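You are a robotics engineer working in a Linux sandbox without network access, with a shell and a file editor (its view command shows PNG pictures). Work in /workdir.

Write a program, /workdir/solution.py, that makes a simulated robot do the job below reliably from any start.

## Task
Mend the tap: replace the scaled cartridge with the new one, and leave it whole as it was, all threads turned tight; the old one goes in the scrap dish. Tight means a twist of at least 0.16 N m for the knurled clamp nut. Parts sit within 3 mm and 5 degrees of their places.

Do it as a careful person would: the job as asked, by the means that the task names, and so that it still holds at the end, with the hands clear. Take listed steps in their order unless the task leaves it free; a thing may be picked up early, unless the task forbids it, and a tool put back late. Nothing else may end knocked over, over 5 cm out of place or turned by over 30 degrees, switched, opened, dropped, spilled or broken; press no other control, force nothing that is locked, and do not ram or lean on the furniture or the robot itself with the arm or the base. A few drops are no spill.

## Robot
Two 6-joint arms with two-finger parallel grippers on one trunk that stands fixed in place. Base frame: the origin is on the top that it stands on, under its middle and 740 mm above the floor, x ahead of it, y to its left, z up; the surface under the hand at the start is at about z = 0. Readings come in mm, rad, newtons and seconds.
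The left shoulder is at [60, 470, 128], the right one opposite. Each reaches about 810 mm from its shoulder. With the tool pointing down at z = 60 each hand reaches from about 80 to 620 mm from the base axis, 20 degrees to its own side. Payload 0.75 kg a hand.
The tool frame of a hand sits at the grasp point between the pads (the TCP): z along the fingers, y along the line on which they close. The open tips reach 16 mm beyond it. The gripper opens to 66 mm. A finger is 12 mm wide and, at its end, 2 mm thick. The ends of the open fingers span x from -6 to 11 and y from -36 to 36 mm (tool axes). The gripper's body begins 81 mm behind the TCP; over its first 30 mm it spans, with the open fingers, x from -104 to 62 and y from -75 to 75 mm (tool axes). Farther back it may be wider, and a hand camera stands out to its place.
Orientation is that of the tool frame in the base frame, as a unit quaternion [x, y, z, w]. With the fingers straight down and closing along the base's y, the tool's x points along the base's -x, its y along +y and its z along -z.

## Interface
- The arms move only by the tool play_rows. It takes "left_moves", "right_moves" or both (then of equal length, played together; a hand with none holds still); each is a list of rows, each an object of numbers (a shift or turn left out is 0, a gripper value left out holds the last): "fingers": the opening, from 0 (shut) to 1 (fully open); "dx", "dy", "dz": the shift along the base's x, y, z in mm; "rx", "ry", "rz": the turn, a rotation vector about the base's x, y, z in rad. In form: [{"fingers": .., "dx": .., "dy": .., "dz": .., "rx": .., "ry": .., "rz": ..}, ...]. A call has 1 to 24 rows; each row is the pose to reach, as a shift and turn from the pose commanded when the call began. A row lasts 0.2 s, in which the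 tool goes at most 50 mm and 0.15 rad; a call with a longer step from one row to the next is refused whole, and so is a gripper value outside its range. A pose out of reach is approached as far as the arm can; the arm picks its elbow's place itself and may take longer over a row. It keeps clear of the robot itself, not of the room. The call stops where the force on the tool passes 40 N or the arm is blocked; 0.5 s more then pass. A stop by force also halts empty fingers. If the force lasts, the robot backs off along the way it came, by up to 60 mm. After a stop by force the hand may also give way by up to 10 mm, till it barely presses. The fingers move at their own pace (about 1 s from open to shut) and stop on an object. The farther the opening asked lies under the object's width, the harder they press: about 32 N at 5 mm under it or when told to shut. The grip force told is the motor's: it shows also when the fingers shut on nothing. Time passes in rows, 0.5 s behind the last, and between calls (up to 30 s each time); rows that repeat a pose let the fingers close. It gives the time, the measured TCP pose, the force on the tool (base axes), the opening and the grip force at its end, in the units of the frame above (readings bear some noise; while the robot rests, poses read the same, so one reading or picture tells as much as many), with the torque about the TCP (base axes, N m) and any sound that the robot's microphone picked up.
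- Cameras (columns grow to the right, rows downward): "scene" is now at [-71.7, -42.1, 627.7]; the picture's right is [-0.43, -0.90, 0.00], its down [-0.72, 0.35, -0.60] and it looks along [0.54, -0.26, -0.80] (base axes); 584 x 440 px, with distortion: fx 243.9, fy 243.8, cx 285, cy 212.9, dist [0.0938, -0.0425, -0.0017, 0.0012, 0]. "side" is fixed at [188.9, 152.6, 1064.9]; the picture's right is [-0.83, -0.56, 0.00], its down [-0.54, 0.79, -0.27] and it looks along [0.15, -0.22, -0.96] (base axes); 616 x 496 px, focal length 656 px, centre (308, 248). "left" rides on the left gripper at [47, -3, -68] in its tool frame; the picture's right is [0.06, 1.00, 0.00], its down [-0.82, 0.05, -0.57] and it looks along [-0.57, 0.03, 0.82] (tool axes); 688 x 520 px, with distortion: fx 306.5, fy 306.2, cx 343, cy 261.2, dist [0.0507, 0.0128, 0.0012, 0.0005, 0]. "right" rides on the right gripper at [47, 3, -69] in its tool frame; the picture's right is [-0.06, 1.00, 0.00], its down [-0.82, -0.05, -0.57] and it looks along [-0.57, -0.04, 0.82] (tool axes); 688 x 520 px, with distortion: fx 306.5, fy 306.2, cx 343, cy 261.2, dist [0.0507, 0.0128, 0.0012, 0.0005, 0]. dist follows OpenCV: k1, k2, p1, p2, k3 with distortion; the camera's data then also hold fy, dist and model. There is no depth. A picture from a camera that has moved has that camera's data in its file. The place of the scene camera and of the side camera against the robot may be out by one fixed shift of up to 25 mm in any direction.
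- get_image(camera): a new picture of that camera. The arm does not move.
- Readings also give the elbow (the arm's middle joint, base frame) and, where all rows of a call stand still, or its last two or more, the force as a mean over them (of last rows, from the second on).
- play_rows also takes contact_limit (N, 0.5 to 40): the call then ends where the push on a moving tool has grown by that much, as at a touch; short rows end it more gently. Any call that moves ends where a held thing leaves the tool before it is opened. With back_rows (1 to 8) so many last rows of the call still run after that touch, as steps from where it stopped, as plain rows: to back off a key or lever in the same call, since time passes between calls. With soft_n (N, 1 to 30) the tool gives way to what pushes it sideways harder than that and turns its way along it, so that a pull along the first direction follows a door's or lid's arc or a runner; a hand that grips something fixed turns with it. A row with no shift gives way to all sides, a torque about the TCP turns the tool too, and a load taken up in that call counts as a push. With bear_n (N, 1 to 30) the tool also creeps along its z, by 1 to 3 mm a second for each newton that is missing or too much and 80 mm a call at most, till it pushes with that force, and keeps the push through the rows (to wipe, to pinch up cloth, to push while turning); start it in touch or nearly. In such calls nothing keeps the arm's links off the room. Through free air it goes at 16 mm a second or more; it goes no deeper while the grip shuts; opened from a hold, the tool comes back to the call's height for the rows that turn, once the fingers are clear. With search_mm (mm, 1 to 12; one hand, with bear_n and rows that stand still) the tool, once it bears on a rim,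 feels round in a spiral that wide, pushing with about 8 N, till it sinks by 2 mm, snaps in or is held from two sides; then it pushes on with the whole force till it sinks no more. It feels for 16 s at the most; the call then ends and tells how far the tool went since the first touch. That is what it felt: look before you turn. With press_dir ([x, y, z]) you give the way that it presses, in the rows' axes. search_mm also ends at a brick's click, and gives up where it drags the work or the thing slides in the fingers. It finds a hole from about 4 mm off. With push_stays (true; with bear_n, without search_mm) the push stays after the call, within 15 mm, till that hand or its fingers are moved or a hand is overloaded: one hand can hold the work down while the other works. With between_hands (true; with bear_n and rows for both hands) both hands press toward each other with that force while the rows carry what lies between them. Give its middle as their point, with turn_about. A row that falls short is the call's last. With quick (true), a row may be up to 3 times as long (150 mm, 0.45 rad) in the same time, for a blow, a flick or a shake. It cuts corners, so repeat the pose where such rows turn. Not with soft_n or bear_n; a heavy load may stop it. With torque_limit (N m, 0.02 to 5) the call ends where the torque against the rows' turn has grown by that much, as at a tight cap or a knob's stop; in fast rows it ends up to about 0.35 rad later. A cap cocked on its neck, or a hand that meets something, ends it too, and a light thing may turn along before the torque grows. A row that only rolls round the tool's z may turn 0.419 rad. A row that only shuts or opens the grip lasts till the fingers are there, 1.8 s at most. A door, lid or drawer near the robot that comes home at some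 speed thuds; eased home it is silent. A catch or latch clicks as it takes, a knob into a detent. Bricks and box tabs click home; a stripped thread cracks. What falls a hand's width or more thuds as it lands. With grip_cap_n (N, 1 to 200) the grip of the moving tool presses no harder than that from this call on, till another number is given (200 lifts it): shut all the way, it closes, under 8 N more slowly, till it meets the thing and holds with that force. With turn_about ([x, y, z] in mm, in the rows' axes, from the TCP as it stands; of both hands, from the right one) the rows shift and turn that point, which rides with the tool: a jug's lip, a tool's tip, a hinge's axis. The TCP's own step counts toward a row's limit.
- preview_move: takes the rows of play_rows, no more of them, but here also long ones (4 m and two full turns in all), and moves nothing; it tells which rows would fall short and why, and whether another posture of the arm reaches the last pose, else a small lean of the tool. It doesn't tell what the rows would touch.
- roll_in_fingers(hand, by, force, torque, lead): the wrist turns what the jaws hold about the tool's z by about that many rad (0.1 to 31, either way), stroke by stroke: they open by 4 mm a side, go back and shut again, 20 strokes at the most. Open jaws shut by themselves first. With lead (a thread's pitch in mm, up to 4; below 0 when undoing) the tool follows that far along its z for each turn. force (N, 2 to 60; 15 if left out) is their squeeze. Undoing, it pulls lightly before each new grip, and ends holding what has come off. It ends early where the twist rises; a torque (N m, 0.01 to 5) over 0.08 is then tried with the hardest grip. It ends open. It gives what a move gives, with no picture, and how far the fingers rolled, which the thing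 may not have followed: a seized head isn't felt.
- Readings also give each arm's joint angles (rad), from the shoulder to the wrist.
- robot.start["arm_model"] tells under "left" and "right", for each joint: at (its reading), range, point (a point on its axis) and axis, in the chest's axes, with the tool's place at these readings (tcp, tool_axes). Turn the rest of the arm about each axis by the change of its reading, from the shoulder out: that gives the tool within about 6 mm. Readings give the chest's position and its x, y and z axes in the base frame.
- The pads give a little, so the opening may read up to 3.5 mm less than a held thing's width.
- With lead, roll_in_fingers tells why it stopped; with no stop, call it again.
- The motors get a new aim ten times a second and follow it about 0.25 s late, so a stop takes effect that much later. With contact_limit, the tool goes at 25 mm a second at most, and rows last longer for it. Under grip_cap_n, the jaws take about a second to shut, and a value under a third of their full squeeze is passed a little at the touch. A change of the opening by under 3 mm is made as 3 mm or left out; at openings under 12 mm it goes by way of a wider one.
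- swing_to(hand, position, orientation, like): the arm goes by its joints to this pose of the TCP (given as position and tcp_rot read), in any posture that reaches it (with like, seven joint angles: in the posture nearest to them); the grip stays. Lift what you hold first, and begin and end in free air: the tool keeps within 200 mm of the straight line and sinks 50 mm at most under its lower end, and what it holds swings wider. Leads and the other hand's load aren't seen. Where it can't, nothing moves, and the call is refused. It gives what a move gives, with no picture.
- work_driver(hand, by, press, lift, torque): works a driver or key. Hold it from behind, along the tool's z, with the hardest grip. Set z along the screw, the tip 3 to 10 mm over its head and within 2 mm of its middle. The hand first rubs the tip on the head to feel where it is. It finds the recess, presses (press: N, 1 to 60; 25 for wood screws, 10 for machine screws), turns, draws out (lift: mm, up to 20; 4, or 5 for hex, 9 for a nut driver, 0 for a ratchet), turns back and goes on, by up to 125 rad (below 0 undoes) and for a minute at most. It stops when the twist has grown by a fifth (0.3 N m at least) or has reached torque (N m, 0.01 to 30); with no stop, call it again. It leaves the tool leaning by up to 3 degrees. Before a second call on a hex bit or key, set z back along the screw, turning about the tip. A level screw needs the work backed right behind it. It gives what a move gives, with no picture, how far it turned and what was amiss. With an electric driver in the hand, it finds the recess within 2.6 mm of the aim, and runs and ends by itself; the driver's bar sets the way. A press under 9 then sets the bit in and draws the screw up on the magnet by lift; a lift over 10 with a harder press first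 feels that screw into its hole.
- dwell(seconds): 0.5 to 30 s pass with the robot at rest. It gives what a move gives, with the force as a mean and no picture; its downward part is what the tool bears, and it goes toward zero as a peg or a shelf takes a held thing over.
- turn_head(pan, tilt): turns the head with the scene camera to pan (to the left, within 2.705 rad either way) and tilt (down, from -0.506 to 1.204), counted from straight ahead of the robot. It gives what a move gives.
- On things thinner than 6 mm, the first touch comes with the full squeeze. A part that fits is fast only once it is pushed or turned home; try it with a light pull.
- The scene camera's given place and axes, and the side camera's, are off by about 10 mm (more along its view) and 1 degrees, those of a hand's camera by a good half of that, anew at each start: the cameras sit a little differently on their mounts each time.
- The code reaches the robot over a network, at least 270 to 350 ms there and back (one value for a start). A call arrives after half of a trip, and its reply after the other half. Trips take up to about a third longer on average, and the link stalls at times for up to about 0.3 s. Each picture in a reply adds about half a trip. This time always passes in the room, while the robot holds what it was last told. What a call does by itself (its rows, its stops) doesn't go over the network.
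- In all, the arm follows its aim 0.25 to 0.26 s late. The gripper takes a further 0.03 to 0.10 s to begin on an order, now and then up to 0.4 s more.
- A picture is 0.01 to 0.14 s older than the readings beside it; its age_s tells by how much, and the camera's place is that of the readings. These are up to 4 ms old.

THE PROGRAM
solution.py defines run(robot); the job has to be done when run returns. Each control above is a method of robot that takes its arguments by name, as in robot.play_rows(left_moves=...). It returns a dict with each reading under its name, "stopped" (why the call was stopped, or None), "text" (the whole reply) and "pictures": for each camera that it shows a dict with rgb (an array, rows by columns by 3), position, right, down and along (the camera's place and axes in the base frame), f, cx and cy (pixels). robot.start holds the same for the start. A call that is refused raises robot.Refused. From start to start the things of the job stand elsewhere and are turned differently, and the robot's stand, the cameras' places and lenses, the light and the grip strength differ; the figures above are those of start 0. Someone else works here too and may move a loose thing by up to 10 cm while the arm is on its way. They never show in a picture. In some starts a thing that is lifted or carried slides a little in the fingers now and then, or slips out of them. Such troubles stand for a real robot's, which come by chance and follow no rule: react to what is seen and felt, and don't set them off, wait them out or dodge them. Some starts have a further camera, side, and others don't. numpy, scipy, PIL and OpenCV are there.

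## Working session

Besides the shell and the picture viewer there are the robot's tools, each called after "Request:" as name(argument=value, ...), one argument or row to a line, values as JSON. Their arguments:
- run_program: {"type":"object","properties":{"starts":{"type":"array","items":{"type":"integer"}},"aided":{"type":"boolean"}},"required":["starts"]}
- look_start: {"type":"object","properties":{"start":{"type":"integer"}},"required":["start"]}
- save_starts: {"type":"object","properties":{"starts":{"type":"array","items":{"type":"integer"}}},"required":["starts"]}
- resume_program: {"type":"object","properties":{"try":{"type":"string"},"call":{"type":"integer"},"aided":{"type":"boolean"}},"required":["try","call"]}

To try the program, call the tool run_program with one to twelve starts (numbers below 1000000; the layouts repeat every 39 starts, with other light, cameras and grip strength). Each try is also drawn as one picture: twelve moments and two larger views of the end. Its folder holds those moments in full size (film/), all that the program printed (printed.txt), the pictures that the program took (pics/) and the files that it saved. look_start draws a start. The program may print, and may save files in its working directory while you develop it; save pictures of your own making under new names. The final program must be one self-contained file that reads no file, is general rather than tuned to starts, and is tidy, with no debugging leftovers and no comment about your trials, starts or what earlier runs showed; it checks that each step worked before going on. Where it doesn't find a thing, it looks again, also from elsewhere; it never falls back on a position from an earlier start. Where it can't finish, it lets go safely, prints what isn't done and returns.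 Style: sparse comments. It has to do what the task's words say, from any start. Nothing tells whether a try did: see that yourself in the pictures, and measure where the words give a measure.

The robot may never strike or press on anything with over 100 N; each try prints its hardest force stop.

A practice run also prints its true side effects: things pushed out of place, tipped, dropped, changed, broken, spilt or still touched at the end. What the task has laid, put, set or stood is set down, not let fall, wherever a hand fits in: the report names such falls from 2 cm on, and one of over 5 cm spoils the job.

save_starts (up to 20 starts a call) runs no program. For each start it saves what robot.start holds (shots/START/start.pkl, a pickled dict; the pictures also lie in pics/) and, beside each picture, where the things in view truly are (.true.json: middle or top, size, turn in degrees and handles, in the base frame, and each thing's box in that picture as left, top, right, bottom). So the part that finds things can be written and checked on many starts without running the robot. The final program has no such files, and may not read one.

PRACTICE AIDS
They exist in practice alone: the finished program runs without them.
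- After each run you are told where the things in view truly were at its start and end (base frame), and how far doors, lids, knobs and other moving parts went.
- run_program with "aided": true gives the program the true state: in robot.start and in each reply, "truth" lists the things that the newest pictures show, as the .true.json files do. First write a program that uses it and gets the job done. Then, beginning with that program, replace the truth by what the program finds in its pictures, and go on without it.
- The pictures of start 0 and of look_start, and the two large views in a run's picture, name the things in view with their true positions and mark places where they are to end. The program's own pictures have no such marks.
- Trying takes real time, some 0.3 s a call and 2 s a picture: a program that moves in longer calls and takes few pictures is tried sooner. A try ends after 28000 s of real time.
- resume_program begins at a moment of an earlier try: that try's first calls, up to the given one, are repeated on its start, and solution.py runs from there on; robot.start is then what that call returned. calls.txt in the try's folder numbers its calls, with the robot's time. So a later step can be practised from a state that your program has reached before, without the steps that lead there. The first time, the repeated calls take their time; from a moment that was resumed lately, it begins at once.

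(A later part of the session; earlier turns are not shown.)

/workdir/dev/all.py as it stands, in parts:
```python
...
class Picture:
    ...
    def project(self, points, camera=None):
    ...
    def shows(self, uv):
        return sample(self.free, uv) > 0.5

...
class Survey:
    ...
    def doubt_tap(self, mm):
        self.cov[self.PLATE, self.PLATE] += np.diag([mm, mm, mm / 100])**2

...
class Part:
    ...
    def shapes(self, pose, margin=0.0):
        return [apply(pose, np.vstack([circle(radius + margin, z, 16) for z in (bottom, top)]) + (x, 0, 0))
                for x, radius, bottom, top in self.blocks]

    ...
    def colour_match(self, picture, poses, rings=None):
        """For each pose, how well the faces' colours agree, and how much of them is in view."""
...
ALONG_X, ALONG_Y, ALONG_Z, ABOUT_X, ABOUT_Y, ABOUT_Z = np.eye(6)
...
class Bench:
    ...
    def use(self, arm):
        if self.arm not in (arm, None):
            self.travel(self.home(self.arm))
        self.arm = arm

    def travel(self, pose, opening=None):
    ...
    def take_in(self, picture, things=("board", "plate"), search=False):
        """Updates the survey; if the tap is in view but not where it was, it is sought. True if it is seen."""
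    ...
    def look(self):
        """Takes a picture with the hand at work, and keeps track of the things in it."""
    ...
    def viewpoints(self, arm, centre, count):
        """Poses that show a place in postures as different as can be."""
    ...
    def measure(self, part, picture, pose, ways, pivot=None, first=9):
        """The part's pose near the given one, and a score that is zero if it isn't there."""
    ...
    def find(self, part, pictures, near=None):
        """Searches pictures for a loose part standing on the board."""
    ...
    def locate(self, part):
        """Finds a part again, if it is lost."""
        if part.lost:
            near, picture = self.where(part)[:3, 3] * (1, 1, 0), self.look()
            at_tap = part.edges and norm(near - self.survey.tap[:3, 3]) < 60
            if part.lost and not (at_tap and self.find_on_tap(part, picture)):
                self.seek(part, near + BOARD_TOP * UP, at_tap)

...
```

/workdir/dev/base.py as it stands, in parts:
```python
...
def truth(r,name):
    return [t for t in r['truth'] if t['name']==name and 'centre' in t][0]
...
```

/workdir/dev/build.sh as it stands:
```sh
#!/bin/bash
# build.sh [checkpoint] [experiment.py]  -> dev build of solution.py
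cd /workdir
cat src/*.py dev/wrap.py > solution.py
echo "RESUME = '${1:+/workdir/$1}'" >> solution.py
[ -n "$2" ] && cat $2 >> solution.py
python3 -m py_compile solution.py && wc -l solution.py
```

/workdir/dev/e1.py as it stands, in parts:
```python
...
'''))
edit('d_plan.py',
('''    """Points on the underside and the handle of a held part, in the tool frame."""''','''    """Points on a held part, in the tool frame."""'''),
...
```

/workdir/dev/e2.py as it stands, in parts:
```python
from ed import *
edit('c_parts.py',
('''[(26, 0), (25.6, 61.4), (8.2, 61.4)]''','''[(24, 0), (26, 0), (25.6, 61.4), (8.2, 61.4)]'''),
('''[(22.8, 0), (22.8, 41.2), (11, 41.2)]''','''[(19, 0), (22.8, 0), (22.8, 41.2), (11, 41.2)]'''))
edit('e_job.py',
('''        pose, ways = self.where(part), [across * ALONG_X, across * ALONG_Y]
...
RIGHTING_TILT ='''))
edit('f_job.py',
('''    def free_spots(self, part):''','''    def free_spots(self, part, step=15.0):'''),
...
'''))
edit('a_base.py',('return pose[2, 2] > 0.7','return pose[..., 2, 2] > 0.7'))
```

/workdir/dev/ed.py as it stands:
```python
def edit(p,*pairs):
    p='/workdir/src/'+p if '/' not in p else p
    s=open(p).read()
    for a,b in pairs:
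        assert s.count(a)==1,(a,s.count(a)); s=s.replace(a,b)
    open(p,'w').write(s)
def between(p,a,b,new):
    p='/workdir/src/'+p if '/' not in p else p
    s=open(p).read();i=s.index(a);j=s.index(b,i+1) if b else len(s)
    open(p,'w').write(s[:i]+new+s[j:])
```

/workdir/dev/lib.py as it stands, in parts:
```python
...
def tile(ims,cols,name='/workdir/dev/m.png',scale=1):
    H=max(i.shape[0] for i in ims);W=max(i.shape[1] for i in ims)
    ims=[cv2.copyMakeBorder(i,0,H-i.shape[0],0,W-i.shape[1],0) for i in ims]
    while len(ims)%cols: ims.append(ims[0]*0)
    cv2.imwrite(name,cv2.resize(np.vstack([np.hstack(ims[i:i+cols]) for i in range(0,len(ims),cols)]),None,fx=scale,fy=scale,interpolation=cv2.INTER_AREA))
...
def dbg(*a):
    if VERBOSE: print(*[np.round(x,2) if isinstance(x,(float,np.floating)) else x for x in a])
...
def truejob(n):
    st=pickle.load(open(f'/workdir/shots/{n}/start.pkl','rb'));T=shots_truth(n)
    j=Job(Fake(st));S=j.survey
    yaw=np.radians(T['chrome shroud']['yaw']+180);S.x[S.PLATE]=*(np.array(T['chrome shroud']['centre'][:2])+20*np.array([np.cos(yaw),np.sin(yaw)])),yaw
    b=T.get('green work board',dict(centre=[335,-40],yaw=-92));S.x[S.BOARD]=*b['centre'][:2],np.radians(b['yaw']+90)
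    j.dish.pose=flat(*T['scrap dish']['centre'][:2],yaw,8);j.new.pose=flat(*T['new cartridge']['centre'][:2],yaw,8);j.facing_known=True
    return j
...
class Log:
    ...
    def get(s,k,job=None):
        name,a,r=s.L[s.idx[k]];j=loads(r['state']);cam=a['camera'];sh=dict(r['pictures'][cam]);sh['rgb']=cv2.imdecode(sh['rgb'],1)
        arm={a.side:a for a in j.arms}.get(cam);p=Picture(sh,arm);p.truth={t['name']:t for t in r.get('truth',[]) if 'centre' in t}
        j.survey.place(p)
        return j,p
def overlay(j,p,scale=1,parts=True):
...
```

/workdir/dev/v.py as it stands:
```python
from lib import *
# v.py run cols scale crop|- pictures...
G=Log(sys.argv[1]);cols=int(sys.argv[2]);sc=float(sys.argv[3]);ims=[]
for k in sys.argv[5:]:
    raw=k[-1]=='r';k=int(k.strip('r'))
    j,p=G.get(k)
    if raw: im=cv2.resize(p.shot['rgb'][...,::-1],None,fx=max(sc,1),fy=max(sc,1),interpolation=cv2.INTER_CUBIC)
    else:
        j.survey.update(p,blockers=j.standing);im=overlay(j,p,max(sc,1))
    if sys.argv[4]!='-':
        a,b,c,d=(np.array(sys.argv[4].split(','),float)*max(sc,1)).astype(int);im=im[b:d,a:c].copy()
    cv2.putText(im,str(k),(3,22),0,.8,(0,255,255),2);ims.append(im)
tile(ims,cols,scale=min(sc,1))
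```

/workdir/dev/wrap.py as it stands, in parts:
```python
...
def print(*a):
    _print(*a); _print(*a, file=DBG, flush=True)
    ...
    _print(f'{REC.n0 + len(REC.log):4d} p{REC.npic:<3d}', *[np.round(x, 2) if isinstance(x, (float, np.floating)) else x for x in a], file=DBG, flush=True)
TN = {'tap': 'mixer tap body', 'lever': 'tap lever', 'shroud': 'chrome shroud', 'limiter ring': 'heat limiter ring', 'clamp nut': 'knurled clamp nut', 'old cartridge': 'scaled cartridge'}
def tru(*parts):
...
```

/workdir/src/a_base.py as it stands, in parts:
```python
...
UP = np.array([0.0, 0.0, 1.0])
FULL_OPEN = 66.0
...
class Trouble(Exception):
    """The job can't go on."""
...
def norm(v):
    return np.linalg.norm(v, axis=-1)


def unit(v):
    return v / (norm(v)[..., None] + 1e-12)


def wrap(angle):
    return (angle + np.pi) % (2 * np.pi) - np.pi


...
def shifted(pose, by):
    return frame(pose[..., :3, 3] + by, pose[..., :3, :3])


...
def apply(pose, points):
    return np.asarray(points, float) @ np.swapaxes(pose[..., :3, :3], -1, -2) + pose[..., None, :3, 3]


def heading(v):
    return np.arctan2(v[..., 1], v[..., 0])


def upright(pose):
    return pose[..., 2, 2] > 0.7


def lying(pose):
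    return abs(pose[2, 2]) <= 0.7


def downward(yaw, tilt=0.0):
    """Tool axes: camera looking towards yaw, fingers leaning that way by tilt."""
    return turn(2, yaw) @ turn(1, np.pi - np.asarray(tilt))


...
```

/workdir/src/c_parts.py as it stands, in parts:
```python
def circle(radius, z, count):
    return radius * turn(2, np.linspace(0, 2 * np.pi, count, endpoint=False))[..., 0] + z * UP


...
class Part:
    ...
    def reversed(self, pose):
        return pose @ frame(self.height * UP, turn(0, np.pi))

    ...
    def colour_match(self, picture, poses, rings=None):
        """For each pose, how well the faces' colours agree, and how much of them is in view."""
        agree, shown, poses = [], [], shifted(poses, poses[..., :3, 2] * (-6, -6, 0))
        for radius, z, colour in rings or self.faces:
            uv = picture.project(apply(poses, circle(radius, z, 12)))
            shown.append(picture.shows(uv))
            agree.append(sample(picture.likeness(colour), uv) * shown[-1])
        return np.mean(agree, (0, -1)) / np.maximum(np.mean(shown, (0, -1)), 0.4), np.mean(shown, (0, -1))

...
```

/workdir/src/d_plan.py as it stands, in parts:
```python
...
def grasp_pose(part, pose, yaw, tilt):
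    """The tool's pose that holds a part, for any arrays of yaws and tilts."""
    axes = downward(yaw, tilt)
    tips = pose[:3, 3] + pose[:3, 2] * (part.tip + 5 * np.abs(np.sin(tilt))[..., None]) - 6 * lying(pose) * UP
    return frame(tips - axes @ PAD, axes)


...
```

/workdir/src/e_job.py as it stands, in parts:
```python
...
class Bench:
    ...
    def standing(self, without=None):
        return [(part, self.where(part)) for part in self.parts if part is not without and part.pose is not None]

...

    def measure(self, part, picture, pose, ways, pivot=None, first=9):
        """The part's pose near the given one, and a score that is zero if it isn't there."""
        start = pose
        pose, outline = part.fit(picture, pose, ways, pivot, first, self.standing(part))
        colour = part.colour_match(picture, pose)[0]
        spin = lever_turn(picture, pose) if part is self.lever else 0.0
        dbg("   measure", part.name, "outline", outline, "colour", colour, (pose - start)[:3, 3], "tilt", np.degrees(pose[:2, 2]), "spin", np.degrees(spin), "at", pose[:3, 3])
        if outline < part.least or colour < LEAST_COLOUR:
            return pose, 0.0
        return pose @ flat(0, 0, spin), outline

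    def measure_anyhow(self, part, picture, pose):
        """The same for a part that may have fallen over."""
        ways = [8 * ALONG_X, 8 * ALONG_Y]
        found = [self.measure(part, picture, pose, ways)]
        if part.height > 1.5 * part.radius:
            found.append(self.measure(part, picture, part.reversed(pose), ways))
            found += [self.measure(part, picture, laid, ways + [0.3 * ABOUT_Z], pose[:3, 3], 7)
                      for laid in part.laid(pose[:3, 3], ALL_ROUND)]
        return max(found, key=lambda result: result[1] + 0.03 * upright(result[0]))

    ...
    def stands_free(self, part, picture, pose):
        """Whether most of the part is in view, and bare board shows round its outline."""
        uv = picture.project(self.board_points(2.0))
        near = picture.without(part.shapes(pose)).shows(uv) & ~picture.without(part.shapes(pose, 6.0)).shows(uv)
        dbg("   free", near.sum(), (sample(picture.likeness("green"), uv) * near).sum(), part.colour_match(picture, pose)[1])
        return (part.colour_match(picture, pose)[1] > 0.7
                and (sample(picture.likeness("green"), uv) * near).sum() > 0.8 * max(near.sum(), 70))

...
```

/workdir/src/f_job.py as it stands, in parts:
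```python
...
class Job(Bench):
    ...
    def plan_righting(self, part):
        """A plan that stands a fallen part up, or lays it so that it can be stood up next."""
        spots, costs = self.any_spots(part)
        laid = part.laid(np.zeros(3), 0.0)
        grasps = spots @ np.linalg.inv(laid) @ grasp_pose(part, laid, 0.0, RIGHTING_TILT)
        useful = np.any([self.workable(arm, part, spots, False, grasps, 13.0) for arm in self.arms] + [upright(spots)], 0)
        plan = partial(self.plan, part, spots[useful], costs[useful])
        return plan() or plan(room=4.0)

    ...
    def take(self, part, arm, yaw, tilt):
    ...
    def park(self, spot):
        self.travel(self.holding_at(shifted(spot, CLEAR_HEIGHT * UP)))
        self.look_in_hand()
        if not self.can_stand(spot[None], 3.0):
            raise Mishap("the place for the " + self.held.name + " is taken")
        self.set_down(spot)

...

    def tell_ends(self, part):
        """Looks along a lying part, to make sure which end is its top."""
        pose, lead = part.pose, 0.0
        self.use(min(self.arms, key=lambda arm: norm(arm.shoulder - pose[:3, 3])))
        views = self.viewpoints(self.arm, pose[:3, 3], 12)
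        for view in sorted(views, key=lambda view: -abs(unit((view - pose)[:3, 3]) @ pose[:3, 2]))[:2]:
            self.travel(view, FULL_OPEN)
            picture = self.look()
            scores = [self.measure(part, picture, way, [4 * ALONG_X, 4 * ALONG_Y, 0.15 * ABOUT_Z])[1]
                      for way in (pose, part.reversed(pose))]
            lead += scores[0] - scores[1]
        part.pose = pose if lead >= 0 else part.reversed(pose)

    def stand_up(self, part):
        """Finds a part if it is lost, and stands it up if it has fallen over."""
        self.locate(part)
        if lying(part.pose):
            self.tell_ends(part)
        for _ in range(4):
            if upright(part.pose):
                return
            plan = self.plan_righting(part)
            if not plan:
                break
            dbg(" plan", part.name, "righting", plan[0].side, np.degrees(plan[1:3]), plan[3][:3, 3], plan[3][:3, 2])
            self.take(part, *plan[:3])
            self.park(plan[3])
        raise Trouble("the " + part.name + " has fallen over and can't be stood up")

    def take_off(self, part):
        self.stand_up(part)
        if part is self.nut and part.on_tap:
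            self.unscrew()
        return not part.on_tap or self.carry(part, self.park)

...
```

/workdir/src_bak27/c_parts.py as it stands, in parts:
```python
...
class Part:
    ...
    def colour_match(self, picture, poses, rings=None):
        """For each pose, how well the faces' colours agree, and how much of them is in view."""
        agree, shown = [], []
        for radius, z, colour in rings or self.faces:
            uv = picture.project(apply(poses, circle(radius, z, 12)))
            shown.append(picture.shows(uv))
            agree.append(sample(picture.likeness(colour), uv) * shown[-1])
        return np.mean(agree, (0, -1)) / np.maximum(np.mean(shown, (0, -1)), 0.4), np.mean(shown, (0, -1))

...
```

View /workdir/runs/028_start103/film.png

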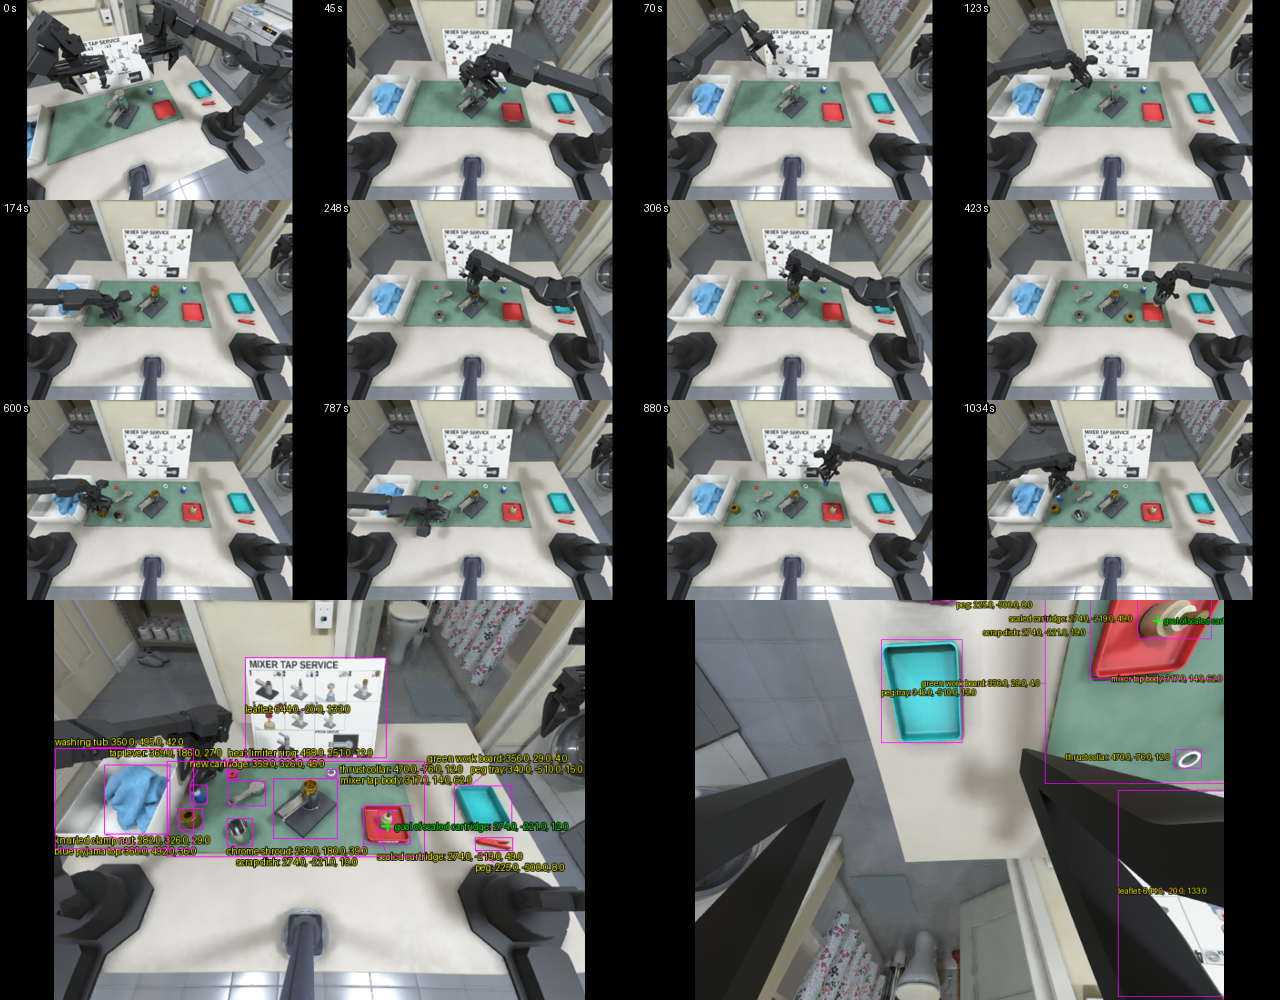

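```bash
cd /workdir; awk '$1>=355' runs/028_start103/dbg.txt | grep -e plan -e "  T " -e "==" -e Trying -e "in hand" -e free | cut -c1-130 | awk '/ T /{t=$0;next}{if(t)print t;t="";print}END{print t}'; grep -E "^ *[0-9]+ p(38|39) .*measure" runs/028_start103/dbg.txt | cut -c1-150 | tail -4;  cd dev; python3 v.py 028 3 0.6 - 38r 39r 25r 26r 27r 72r
```

```text
 359 p39   plan shroud righting left [-90.91   0.  ] [263.17 173.09  34.  ] [-0.98  0.21  0.  ]
 366 p41        T shroud [458. 126.] z [-1.0, 70.0] yaw 180.0 tilt 90
 369 p42     in hand [21.85  0.29 28.17] [-55.18  -0.19] width 50.7
 369 p42        T shroud [459. 128.] z [79.0, 149.0] yaw -180.0 tilt 90
 371 p43     in hand [22.    0.24 28.19] [-55.18  -0.19] width 50.7
 382 p44        T shroud [246. 178.] z [-2.0, 70.0] yaw 80.0 tilt 90
 382 p44   plan shroud righting left [159.55 -40.  ] [234.22 229.41   8.  ] [0. 0. 1.]
 388 p46        T shroud [246. 178.] z [-2.0, 70.0] yaw 80.0 tilt 90
 391 p47     in hand [37.46 -0.7  34.83] [-46.71  10.72] width 50.2
 391 p47        T shroud [248. 177.] z [76.0, 148.0] yaw 70.0 tilt 90
 395 p48     in hand [34.75 -2.15 37.67] [-46.71  10.72] width 50.2
 395 p48        T shroud [239. 230.] z [85.0, 159.0] yaw -39.0 tilt 169
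Trying again: the place for the shroud is taken
 400 p49     in hand [34.68 -2.01 37.7 ] [-46.71  10.72] width 50.2
 409 p50        T shroud [236. 180.] z [8.0, 69.0] yaw 85.0 tilt 180
 409 p50  == 10 right t 855 real 614
 409 p50  == 11 topple t 855 real 614
 417 p52        T new cartridge [ 426. -189.] z [8.0, 82.0] yaw -174.0 tilt 0
 420 p53     in hand [ 3.85 -0.37 43.44] [-0.11  0.19] width 28.3
 435 p58        T new cartridge [466.  17.] z [2.0, 44.0] yaw -172.0 tilt 90
 435 p58  == 12 right t 918 real 693
 440 p60     free 493 493.0 1.0
 440 p60     free 493 493.0 1.0
 444 p62   plan new cartridge righting left [-83.13  17.19] [489.07 158.4   23.  ] [-0.31  0.95  0.  ]
 448 p64        T new cartridge [466.  17.] z [2.0, 44.0] yaw -172.0 tilt 90
 452 p65     in hand [25.03 -0.11  3.12] [-54.67   0.18] width 28.3
 452 p65        T new cartridge [466.  19.] z [76.0, 119.0] yaw -173.0 tilt 91
 455 p66     in hand [25.1  -0.01  3.05] [-54.67   0.18] width 28.3
 463 p67        T new cartridge [479. 196.] z [3.0, 43.0] yaw 19.0 tilt 90
 463 p67   plan new cartridge righting left [108.54 -40.  ] [360.73 327.39   8.  ] [0. 0. 1.]
 469 p69        T new cartridge [479. 196.] z [3.0, 43.0] yaw 19.0 tilt 90
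 472 p70     in hand [26.46 -0.02 32.23] [-43.86   0.14] width 28.3
 472 p70        T new cartridge [479. 196.] z [79.0, 121.0] yaw 20.0 tilt 90
 474 p71     in hand [27.24  0.1  29.94] [-43.86   0.14] width 28.3
 483 p72        T new cartridge [359. 326.] z [8.0, 82.0] yaw 107.0 tilt 0
 356 p38     measure shroud outline 0.45 colour 0.94 [ 0.37 -0.03  0.  ] tilt [ -1.98 -57.26] spin 0.0 at [460.95 154.55  34.  ]
 356 p38     measure shroud outline 0.5 colour 0.09 [-0.79  0.22  0.  ] tilt [ 1.78 57.27] spin 0.0 at [458.82  93.4   34.  ]
 359 p39     measure shroud outline 0.42 colour 0.9 [-0.5  -0.48  0.  ] tilt [  0.34 -57.29] spin 0.0 at [460.09 154.09  34.  ]
 359 p39     measure shroud outline 0.47 colour 0.15 [ 1.02 -0.63  0.  ] tilt [-1.17 57.28] spin 0.0 at [460.62  92.56  34.  ]
```

View /workdir/dev/m.png

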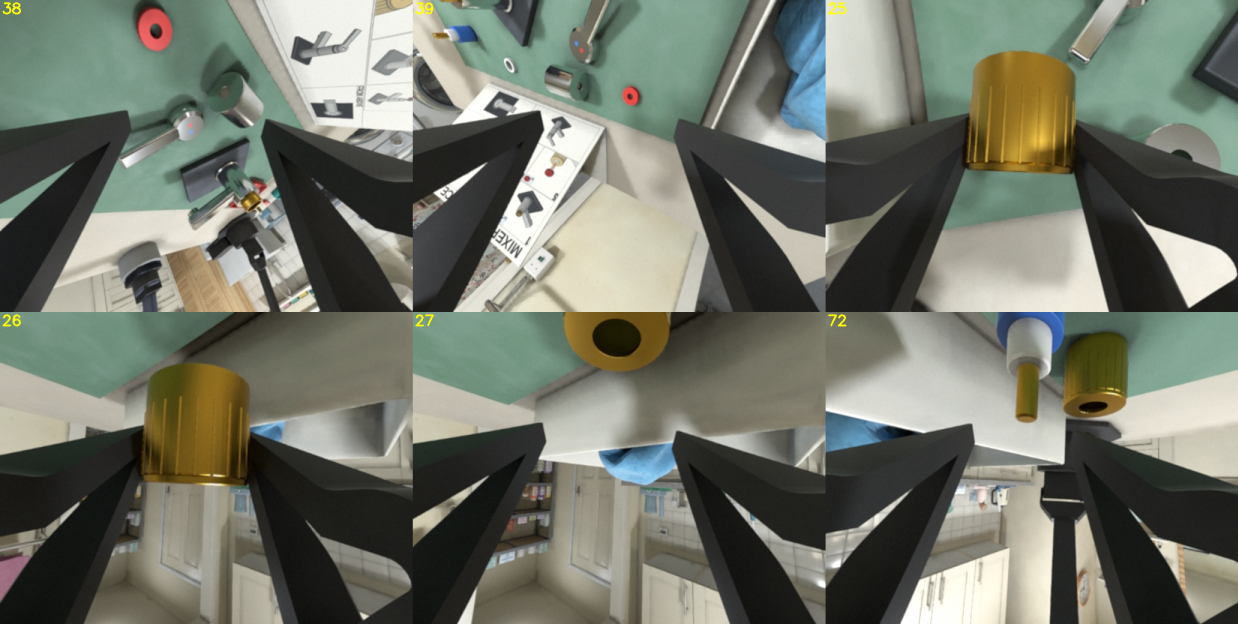

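```bash
cd /workdir/dev; cat > e3.py <<'E'
from ed import *
edit('c_parts.py',
('''        agree, shown, poses = [], [], shifted(poses, poses[..., :3, 2] * (-6, -6, 0))
        for radius, z, colour in rings or self.faces:
            uv = picture.project(apply(poses, circle(radius, z, 12)))
''','''        agree, shown = [], []
        for radius, z, colour in rings or self.faces:
            on_side = circle(2, z - 8, 12) - (radius, 0, 0)
            uv = picture.project(apply(poses, on_side if lying(poses).any() else circle(radius, z * upright(poses).all(), 12)))
'''))
edit('a_base.py',('return abs(pose[2, 2]) <= 0.7','return np.abs(pose[..., 2, 2]) <= 0.7'))
edit('d_plan.py',('''    axes = downward(yaw, tilt)
    tips''','''    axes = downward(yaw + lying(pose) * wrap(2 * (heading(pose[:3, 2]) - yaw)) / 2, tilt)
    tips'''))
between('f_job.py','    def tell_ends(','    def take_off(','''    def tell_ends(self, part):
        """Looks along a part, to make sure which end is its top."""
        pose, lead = part.pose, 0.0
        self.use(min(self.arms, key=lambda arm: norm(arm.shoulder - pose[:3, 3])))
        views = self.viewpoints(self.arm, pose[:3, 3], 12)
        for view in sorted(views, key=lambda view: -abs(unit((view - pose)[:3, 3]) @ pose[:3, 2]))[:2]:
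            self.travel(view, FULL_OPEN)
            picture = self.look()
            scores = [self.measure(part, picture, way, [4 * ALONG_X, 4 * ALONG_Y, 0.15 * ABOUT_Z])[1]
                      for way in (pose, part.reversed(pose))]
            lead += scores[0] - scores[1]
        part.pose = pose if lead >= 0 else part.reversed(pose)

    def stand_up(self, part):
        """Finds a part if it is lost, and stands it up if it has fallen over."""
        self.locate(part)
        if upright(part.pose):
            return
        for _ in range(5):
            self.tell_ends(part)
            if upright(part.pose):
                return
            plan = self.plan_righting(part)
            if not plan:
                break
            dbg(" plan", part.name, "righting", plan[0].side, np.degrees(plan[1:3]), plan[3][:3, 3], plan[3][:3, 2])
            self.take(part, *plan[:3])
            self.park(plan[3])
        raise Trouble("the " + part.name + " has fallen over and can't be stood up")

''')
edit('f_job.py',('''grasps, 13.0) for arm''','''grasps, 13.5) for arm'''),('''        return plan() or plan(room=4.0)''','''        return plan(room=9.0) or plan(room=4.0)'''))
E
python3 e3.py; cat > t19.py <<'E'
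from lib import *
G=Log('028')
for name,ks in (('nut',list(range(4,14))+[17,18]),('shroud',list(range(31,41))+[44,45,54,55,56,57,58,60,61,62]),('new',list(range(54,64))+[67])):
    for k in ks:
        j,p=G.get(k);j.take_in(p);part=getattr(j,name);part.lost=True;t=time.time()
        T=p.truth.get({'nut':'knurled clamp nut','shroud':'chrome shroud','new':'new cartridge'}[name])
        ok=j.find(part,[p],part.pose[:3,3]*(1,1,0))
        sc=[round(float(j.measure(part,p,w,[4*ALONG_X,4*ALONG_Y,.15*ABOUT_Z])[1]),2) for w in(part.pose,part.reversed(part.pose))] if ok else ''
        print(name,k,ok,*( [apply(part.pose,[part.height/2*UP])[0].round(),part.pose[:3,2],sc] if ok else []),'| T',T and (T['centre'],T['yaw'],T['tilt']),round(time.time()-t,1))
E
python3 t19.py
```

```text
nut 4 True [461.  42.  31.] [ 0.09 -1.    0.  ] [0.6, 0.57] | T ([460.0, 44.0, 31.0], -174.0, 90) 2.0
nut 5 True [461.  42.  31.] [ 0.09 -1.    0.  ] [0.59, 0.54] | T ([460.0, 44.0, 31.0], -174.0, 90) 1.8
nut 6 True [461.  42.  31.] [ 0.08 -1.    0.  ] [0.63, 0.57] | T ([460.0, 44.0, 31.0], -174.0, 90) 2.0
nut 7 True [461.  42.  31.] [ 0.09 -1.    0.  ] [0.63, 0.61] | T ([460.0, 44.0, 31.0], -174.0, 90) 4.5
nut 8 False | T ([460.0, 44.0, 31.0], -174.0, 90) 6.8
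nut 9 False | T ([460.0, 44.0, 31.0], -174.0, 90) 7.0
nut 10 True [462.  42.  31.] [ 0.09 -1.    0.  ] [0.67, 0.59] | T ([460.0, 44.0, 31.0], -174.0, 90) 3.7
nut 11 True [461.  40.  31.] [ 0.06 -1.    0.  ] [0.65, 0.59] | T ([460.0, 44.0, 31.0], -174.0, 90) 3.9
nut 12 True [461.  41.  31.] [ 0.1 -1.   0. ] [0.65, 0.56] | T ([460.0, 44.0, 31.0], -174.0, 90) 3.5
nut 13 True [460.  42.  31.] [ 0.1 -1.   0. ] [0.64, 0.52] | T ([460.0, 44.0, 31.0], -174.0, 90) 1.8
nut 17 True [260. 280.  31.] [-0.97  0.23  0.  ] [0.65, 0.51] | T ([257.0, 280.0, 31.0], 77.0, 90) 2.1
nut 18 True [259. 281.  31.] [-0.97  0.22  0.  ] [0.61, 0.54] | T ([257.0, 280.0, 31.0], 77.0, 90) 1.9
shroud 31 True [460. 124.  34.] [0.01 1.   0.  ] [0.56, 0.56] | T ([458.0, 126.0, 34.0], 180.0, 90) 2.0
shroud 32 True [460. 125.  34.] [0.01 1.   0.  ] [0.52, 0.45] | T ([458.0, 126.0, 34.0], 180.0, 90) 2.0
shroud 33 True [460. 125.  34.] [0.02 1.   0.  ] [0.53, 0.46] | T ([458.0, 126.0, 34.0], 180.0, 90) 6.1
shroud 34 False | T ([458.0, 126.0, 34.0], 180.0, 90) 6.8
shroud 35 False | T ([458.0, 126.0, 34.0], 180.0, 90) 6.5
shroud 36 False | T ([458.0, 126.0, 34.0], 180.0, 90) 6.3
shroud 37 True [460. 124.  34.] [-0.02 -1.    0.  ] [0.57, 0.56] | T ([458.0, 126.0, 34.0], 180.0, 90) 1.9
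shroud 38 False | T ([458.0, 126.0, 34.0], 180.0, 90) 7.0
shroud 39 True [460. 124.  34.] [-0.02  1.    0.  ] [0.47, 0.42] | T ([458.0, 126.0, 34.0], 180.0, 90) 1.9
shroud 40 True [459. 125.  34.] [-0.01 -1.    0.  ] [0.48, 0.47] | T ([458.0, 126.0, 34.0], 180.0, 90) 1.6
shroud 44 True [248. 179.  34.] [ 0.98 -0.19  0.  ] [0.5, 0.5] | T ([246.0, 178.0, 34.0], 80.0, 90) 1.4
shroud 45 True [248. 179.  34.] [ 0.98 -0.19  0.  ] [0.52, 0.5] | T ([246.0, 178.0, 34.0], 80.0, 90) 1.4
shroud 54 True [238. 180.  39.] [-0.  0. -1.] [0.63, 0.49] | T ([236.0, 180.0, 39.0], 85.0, 180) 3.7
shroud 55 False | T ([236.0, 180.0, 39.0], 85.0, 180) 0.0
shroud 56 False | T ([236.0, 180.0, 39.0], 85.0, 180) 1.6
shroud 57 False | T ([236.0, 180.0, 39.0], 85.0, 180) 0.0
shroud 58 False | T ([236.0, 180.0, 39.0], 85.0, 180) 0.0
shroud 60 False | T ([236.0, 180.0, 39.0], 85.0, 180) 0.0
shroud 61 False | T ([236.0, 180.0, 39.0], 85.0, 180) 3.6
shroud 62 False | T ([236.0, 180.0, 39.0], 85.0, 180) 0.0
new 54 True [467.  14.  23.] [ 0.14 -0.99  0.  ] [0.62, 0.0] | T ([466.0, 17.0, 23.0], -172.0, 90) 1.9
new 55 True [467.  14.  23.] [ 0.12 -0.99  0.  ] [0.65, 0.0] | T ([466.0, 17.0, 23.0], -172.0, 90) 1.9
new 56 True [467.  14.  23.] [ 0.11 -0.99  0.  ] [0.67, 0.0] | T ([466.0, 17.0, 23.0], -172.0, 90) 1.9
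new 57 True [468.  15.  23.] [ 0.17 -0.98  0.  ] [0.63, 0.0] | T ([466.0, 17.0, 23.0], -172.0, 90) 1.8
new 58 False | T ([466.0, 17.0, 23.0], -172.0, 90) 6.5
new 59 False | T ([466.0, 17.0, 23.0], -172.0, 90) 6.5
new 60 True [467.  15.  23.] [ 0.12 -0.99  0.  ] [0.65, 0.0] | T ([466.0, 17.0, 23.0], -172.0, 90) 1.9
new 61 True [467.  15.  23.] [ 0.12 -0.99  0.  ] [0.63, 0.0] | T ([466.0, 17.0, 23.0], -172.0, 90) 1.9
new 62 True [467.  15.  23.] [ 0.11 -0.99  0.  ] [0.63, 0.0] | T ([466.0, 17.0, 23.0], -172.0, 90) 1.8
new 63 True [467.  15.  23.] [ 0.11 -0.99  0.  ] [0.61, 0.0] | T ([466.0, 17.0, 23.0], -172.0, 90) 1.9
new 67 True [481. 193.  23.] [-0.32  0.95  0.  ] [0.64, 0.0] | T ([479.0, 196.0, 23.0], 19.0, 90) 2.0
```

```bash
cd /workdir/dev; cat t13.py; nproc
```

```text
from lib import *
import lib
lib.VERBOSE=False
# strict find on all pictures: true finds and false finds
for run in sys.argv[1:]:
    G=Log(run);t0=time.time()
    for k in range(1,G.n+1):
        j,p=G.get(k)
        if not p.arm or j.new.pose is None: continue
        j.survey.doubt_tap(1);j.take_in(p);out=[]
        for part in j.parts[1:8]:
            if part is j.held: continue
            was=part.on_tap,part.pose;w=j.where(part)
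            shown=part.colour_match(p,w)[1]
            ok=j.find(part,[p]);d=norm((part.pose-w)[:3,3])
            if ok and d>13: out.append(f'FALSE {part.name} {d:.0f} {part.pose[:2,3]}')
            elif not was[0] and shown>.9 and unit(p.camera[:3,3]-w[:3,3])[2]>.7: out.append(('ok ' if ok else 'MISS ')+part.name[:6]+f' {norm(w[:3,3]-p.camera[:3,3]):.0f}')
            part.on_tap,part.pose=was
        p=j.unexplained(p,j.old,j.dish);span=np.arange(-40,41,2.0);uv=p.project(apply(j.dish.pose,grid(span,span,[20]).reshape(-1,3)))
        if 0: out.append(f'dish {4*(sample(p.likeness("tan"),uv)*p.shows(uv)).sum():.0f} {norm((j.where(j.old)-j.dish.pose)[:2,3])<30}')
        if any(o[:2]!="ok" for o in out): print(k,'; '.join(out))
    print(time.time()-t0)
2
```

```bash
cd /workdir/dev; python3 - <<'E'
from ed import *
edit('e_job.py',('''ways, pivot=None, first=9):
        """The part's pose''','''ways, pivot=None, first=9, leads=3):
        """The part's pose'''),('''first, self.standing(part))
        colour''','''first, self.standing(part), leads)
        colour'''),('pose[:3, 3], 7)\n                      for laid','pose[:3, 3], 7, 1)\n                      for laid'))
edit('./t13.py',("if ok and d>13: out.append(f'FALSE {part.name} {d:.0f} {part.pose[:2,3]}')","if ok and (d>13 or not upright(part.pose)): out.append(f'FALSE {part.name} {d:.0f} {part.pose[:2,3]} {part.pose[2,2]:.0f} '+str([round(float(j.measure(part,p,x,[3*ALONG_X,3*ALONG_Y])[1]),2) for x in(part.pose,w)]))"))
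E
python3 t19.py | awk '{print $1,$2,$3,$NF}' | tr '\n' ';'; (OMP_NUM_THREADS=1 timeout 560 python3 t13.py 027_start103 > o1.txt &) ; OMP_NUM_THREADS=1 timeout 480 python3 t13.py 027_start62 > o2.txt; cat o1.txt o2.txt | cut -c1-200
```

```text
nut 4 True 0.8;nut 5 True 0.8;nut 6 True 0.8;nut 7 True 1.7;nut 8 False 2.4;nut 9 False 2.5;nut 10 True 1.4;nut 11 True 1.4;nut 12 True 1.3;nut 13 True 0.7;nut 17 True 0.8;nut 18 True 0.8;shroud 31 True 0.9;shroud 32 True 0.8;shroud 33 True 2.1;shroud 34 False 2.5;shroud 35 False 2.4;shroud 36 False 2.4;shroud 37 True 0.8;shroud 38 False 2.6;shroud 39 True 0.8;shroud 40 True 0.8;shroud 44 True 0.6;shroud 45 True 0.6;shroud 54 True 1.4;shroud 55 False 0.0;shroud 56 False 0.6;shroud 57 False 0.0;shroud 58 False 0.0;shroud 60 False 0.0;shroud 61 False 1.3;shroud 62 False 0.0;new 54 True 0.8;new 55 True 0.8;new 56 True 0.8;new 57 True 0.8;new 58 False 2.4;new 59 False 2.4;new 60 True 0.8;new 61 True 0.8;new 62 True 0.8;new 63 True 0.9;new 67 True 0.9;24 FALSE shroud 115 [390.05   5.15] 0 [0.39, 0.52]
26 MISS new ca 260
52 MISS limite 268
53 MISS old ca 164
75 MISS limite 270
76 MISS limite 273
83 MISS shroud 172
84 MISS shroud 172
85 FALSE shroud 87 [ 374.55 -400.15] 1 [0.45, 0.0]
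92 MISS lever 171
414.0611774921417
```

```bash
cd /workdir/dev; sleep 45; echo o1; cat o1.txt | cut -c1-200; cat > t20.py <<'E'
from lib import *
import lib
G=Log(sys.argv[1]);ims=[]
for k in map(int,sys.argv[3:]):
    j,p=G.get(k);j.survey.doubt_tap(1);j.take_in(p);part=getattr(j,sys.argv[2])
    lib.dbg=lambda *a:print(*a) if a[0]=='   free' or a[0]=='   measure' and a[3]>.42 else None
    j.find(part,[p]);ims.append(overlay(j,p))
tile(ims,2)
E
python3 t20.py 027_start62 shroud 24 85 | cut -c1-200
```

```text
o1
   measure shroud outline 0.4234468677349838 colour 0.0 [ 17.39 -14.47   0.  ] tilt [36.45 44.21] spin 0.0 at [385.61   8.74  34.  ]
   measure shroud outline 0.4599223454793294 colour 1.0 [-1.  -5.9  0. ] tilt [13.84 55.6 ] spin 0.0 at [378.36   6.19  34.  ]
   measure shroud outline 0.5224034568573788 colour 1.0 [-4.51 -2.86  0.  ] tilt [-1.31 57.28] spin 0.0 at [390.05   5.15  34.  ]
   measure shroud outline 0.5058716817220053 colour 1.0 [-14.23  -6.12   0.  ] tilt [-13.07  55.79] spin 0.0 at [395.53   5.96  34.  ]
   measure shroud outline 0.5587844626978824 colour 0.0 [-8.93 13.22  0.  ] tilt [-57.08   4.99] spin 0.0 at [416.03  51.63  34.  ]
   measure shroud outline 0.46323052048683167 colour 0.0 [-16.67   0.91   0.  ] tilt [-11.81 -56.07] spin 0.0 at [393.09  65.65  34.  ]
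   measure shroud outline 0.46409494990556105 colour 0.0 [-2.73 -2.77  0.  ] tilt [ -5.4  -57.04] spin 0.0 at [391.82  66.04  34.  ]
   measure shroud outline 0.4417902691323055 colour 0.0 [-3.12 -1.54  0.  ] tilt [ 29.81 -48.93] spin 0.0 at [376.24  63.19  34.  ]
   measure shroud outline 0.4341952959696452 colour 0.0 [5.99 9.07 0.  ] tilt [ 33.31 -46.62] spin 0.0 at [374.22  62.68  34.  ]
   free 179 153.8386 1.0
   measure shroud outline 0.4461893291926848 colour 1.0 [ 0.2  -0.54  0.  ] tilt [0. 0.] spin 0.0 at [ 374.55 -400.15    8.  ]
   free 454 454.0 1.0
```

View /workdir/dev/m.png

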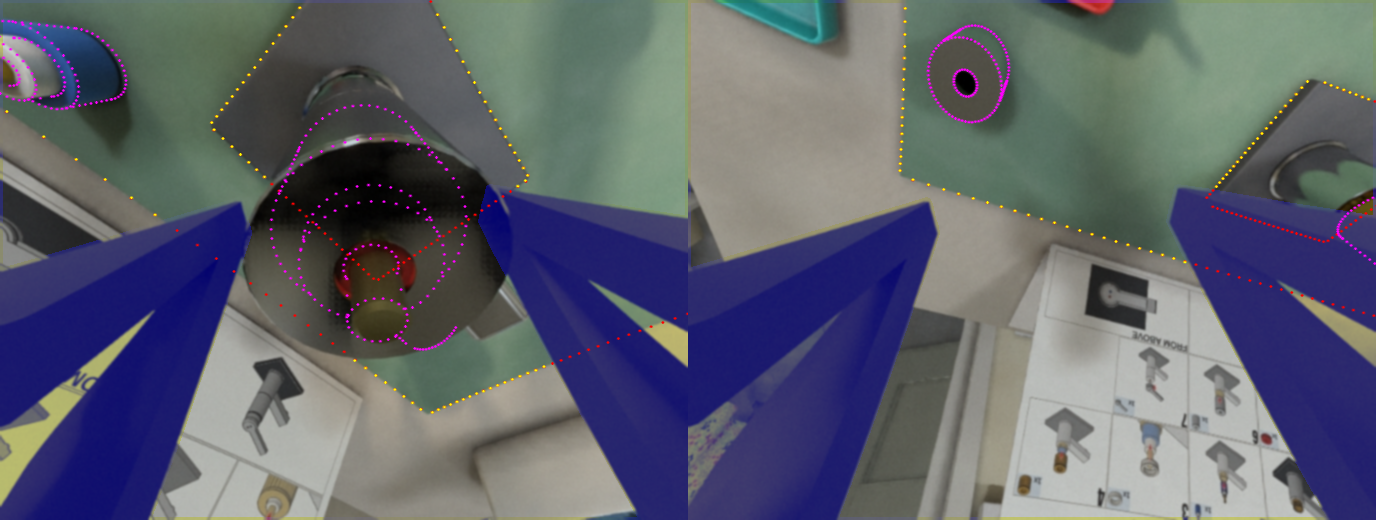

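```bash
cd /workdir/dev; python3 - <<'E'
from ed import *
edit('e_job.py',('''        return (part.colour_match(picture, pose)[1] > 0.7
''','''        return (picture.shows(picture.project(np.vstack(part.shapes(pose)))).mean() > 0.7
'''))
E
python3 t20.py 027_start62 shroud 24 85 | tail -3| cut -c1-200; python3 t19.py | awk '{print $1,$2,$3}' | tr '\n' ';'; (OMP_NUM_THREADS=1 nohup python3 -u t13.py 027_start103 027_start47 027_start112 > o1.txt 2>&1 &); ./build.sh
```

```text
   free 179 153.8386 1.0
   measure shroud outline 0.4461893291926848 colour 1.0 [ 0.2  -0.54  0.  ] tilt [0. 0.] spin 0.0 at [ 374.55 -400.15    8.  ]
   free 454 454.0 1.0
nut 4 True;nut 5 True;nut 6 True;nut 7 True;nut 8 False;nut 9 False;nut 10 True;nut 11 True;nut 12 True;nut 13 True;nut 17 True;nut 18 True;shroud 31 True;shroud 32 True;shroud 33 True;shroud 34 False;shroud 35 False;shroud 36 False;shroud 37 True;shroud 38 False;shroud 39 True;shroud 40 True;shroud 44 True;shroud 45 True;shroud 54 True;shroud 55 False;shroud 56 False;shroud 57 False;shroud 58 False;shroud 60 False;shroud 61 False;shroud 62 False;new 54 True;new 55 True;new 56 True;new 57 True;new 58 False;new 59 False;new 60 True;new 61 True;new 62 True;new 63 True;new 67 True;1804 solution.py
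```

Request:
run_program(
  starts=[111],
)

```text
start 111: the program ran to its end; ended at 993 s after 560 calls; force stops 1, the hardest at 40 N; side effects: none; picture: runs/029_start111/film.png
truly, at the start (base frame, mm): mixer tap body middle [337.0, -14.0, 62.0], turned -65.0 degrees; new cartridge middle [444.0, -160.0, 45.0], turned -152.0 degrees; chrome shroud middle [351.0, -44.0, 129.0], turned -65.0 degrees; tap lever middle [336.0, -11.0, 179.0], turned -65.0 degrees; scrap dish top [267.0, -228.0, 12.0], turned -90.0 degrees; blue pyjama top middle [360.0, 542.0, 36.0], its own corners (two of the hem, then the upper outer ends) [[355.0, 621.0, 5.0], [364.0, 549.0, 5.0], [261.0, 492.0, 5.0], [436.0, 596.0, 5.0]], the middle of its top edge [338.0, 458.0, 9.0], 20% lying open; scrap dish middle [267.0, -228.0, 19.0], turned -90.0 degrees; washing tub middle [350.0, 545.0, 42.0], turned 180.0 degrees; green work board middle [345.0, 23.0, 4.0], turned -90.0 degrees; peg tray middle [340.0, -460.0, 15.0], turned -90.0 degrees; peg middle [225.0, -450.0, 8.0], turned -100.0 degrees; leaflet middle [635.0, 4.0, 133.0], turned -90.0 degrees
truly, at the end (base frame, mm): mixer tap body middle [338.0, -16.0, 62.0], turned -65.0 degrees; new cartridge middle [352.0, -46.0, 135.0], turned -152.0 degrees; thrust collar middle [351.0, -45.0, 138.0], turned -60.0 degrees; knurled clamp nut middle [352.0, -45.0, 125.0], turned 128.0 degrees; chrome shroud middle [352.0, -45.0, 129.0], turned -65.0 degrees; tap lever middle [336.0, -13.0, 179.0], turned -64.0 degrees; scaled cartridge middle [266.0, -228.0, 49.0], turned -35.0 degrees; scrap dish top [267.0, -228.0, 12.0], turned -90.0 degrees; blue pyjama top middle [360.0, 542.0, 36.0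], its own corners (two of the hem, then the upper outer ends) [[355.0, 621.0, 5.0], [364.0, 549.0, 5.0], [261.0, 492.0, 5.0], [436.0, 596.0, 5.0]], the middle of its top edge [338.0, 458.0, 9.0], 20% lying open; washing tub middle [350.0, 545.0, 42.0], turned 180.0 degrees; peg tray middle [340.0, -460.0, 15.0], turned -90.0 degrees; peg middle [225.0, -450.0, 8.0], turned -100.0 degrees; scrap dish middle [267.0, -228.0, 19.0], turned -90.0 degrees
Trying again: the old cartridge won't come off
real 1716 cpu 50 calls 560 pics 100 t 993
```

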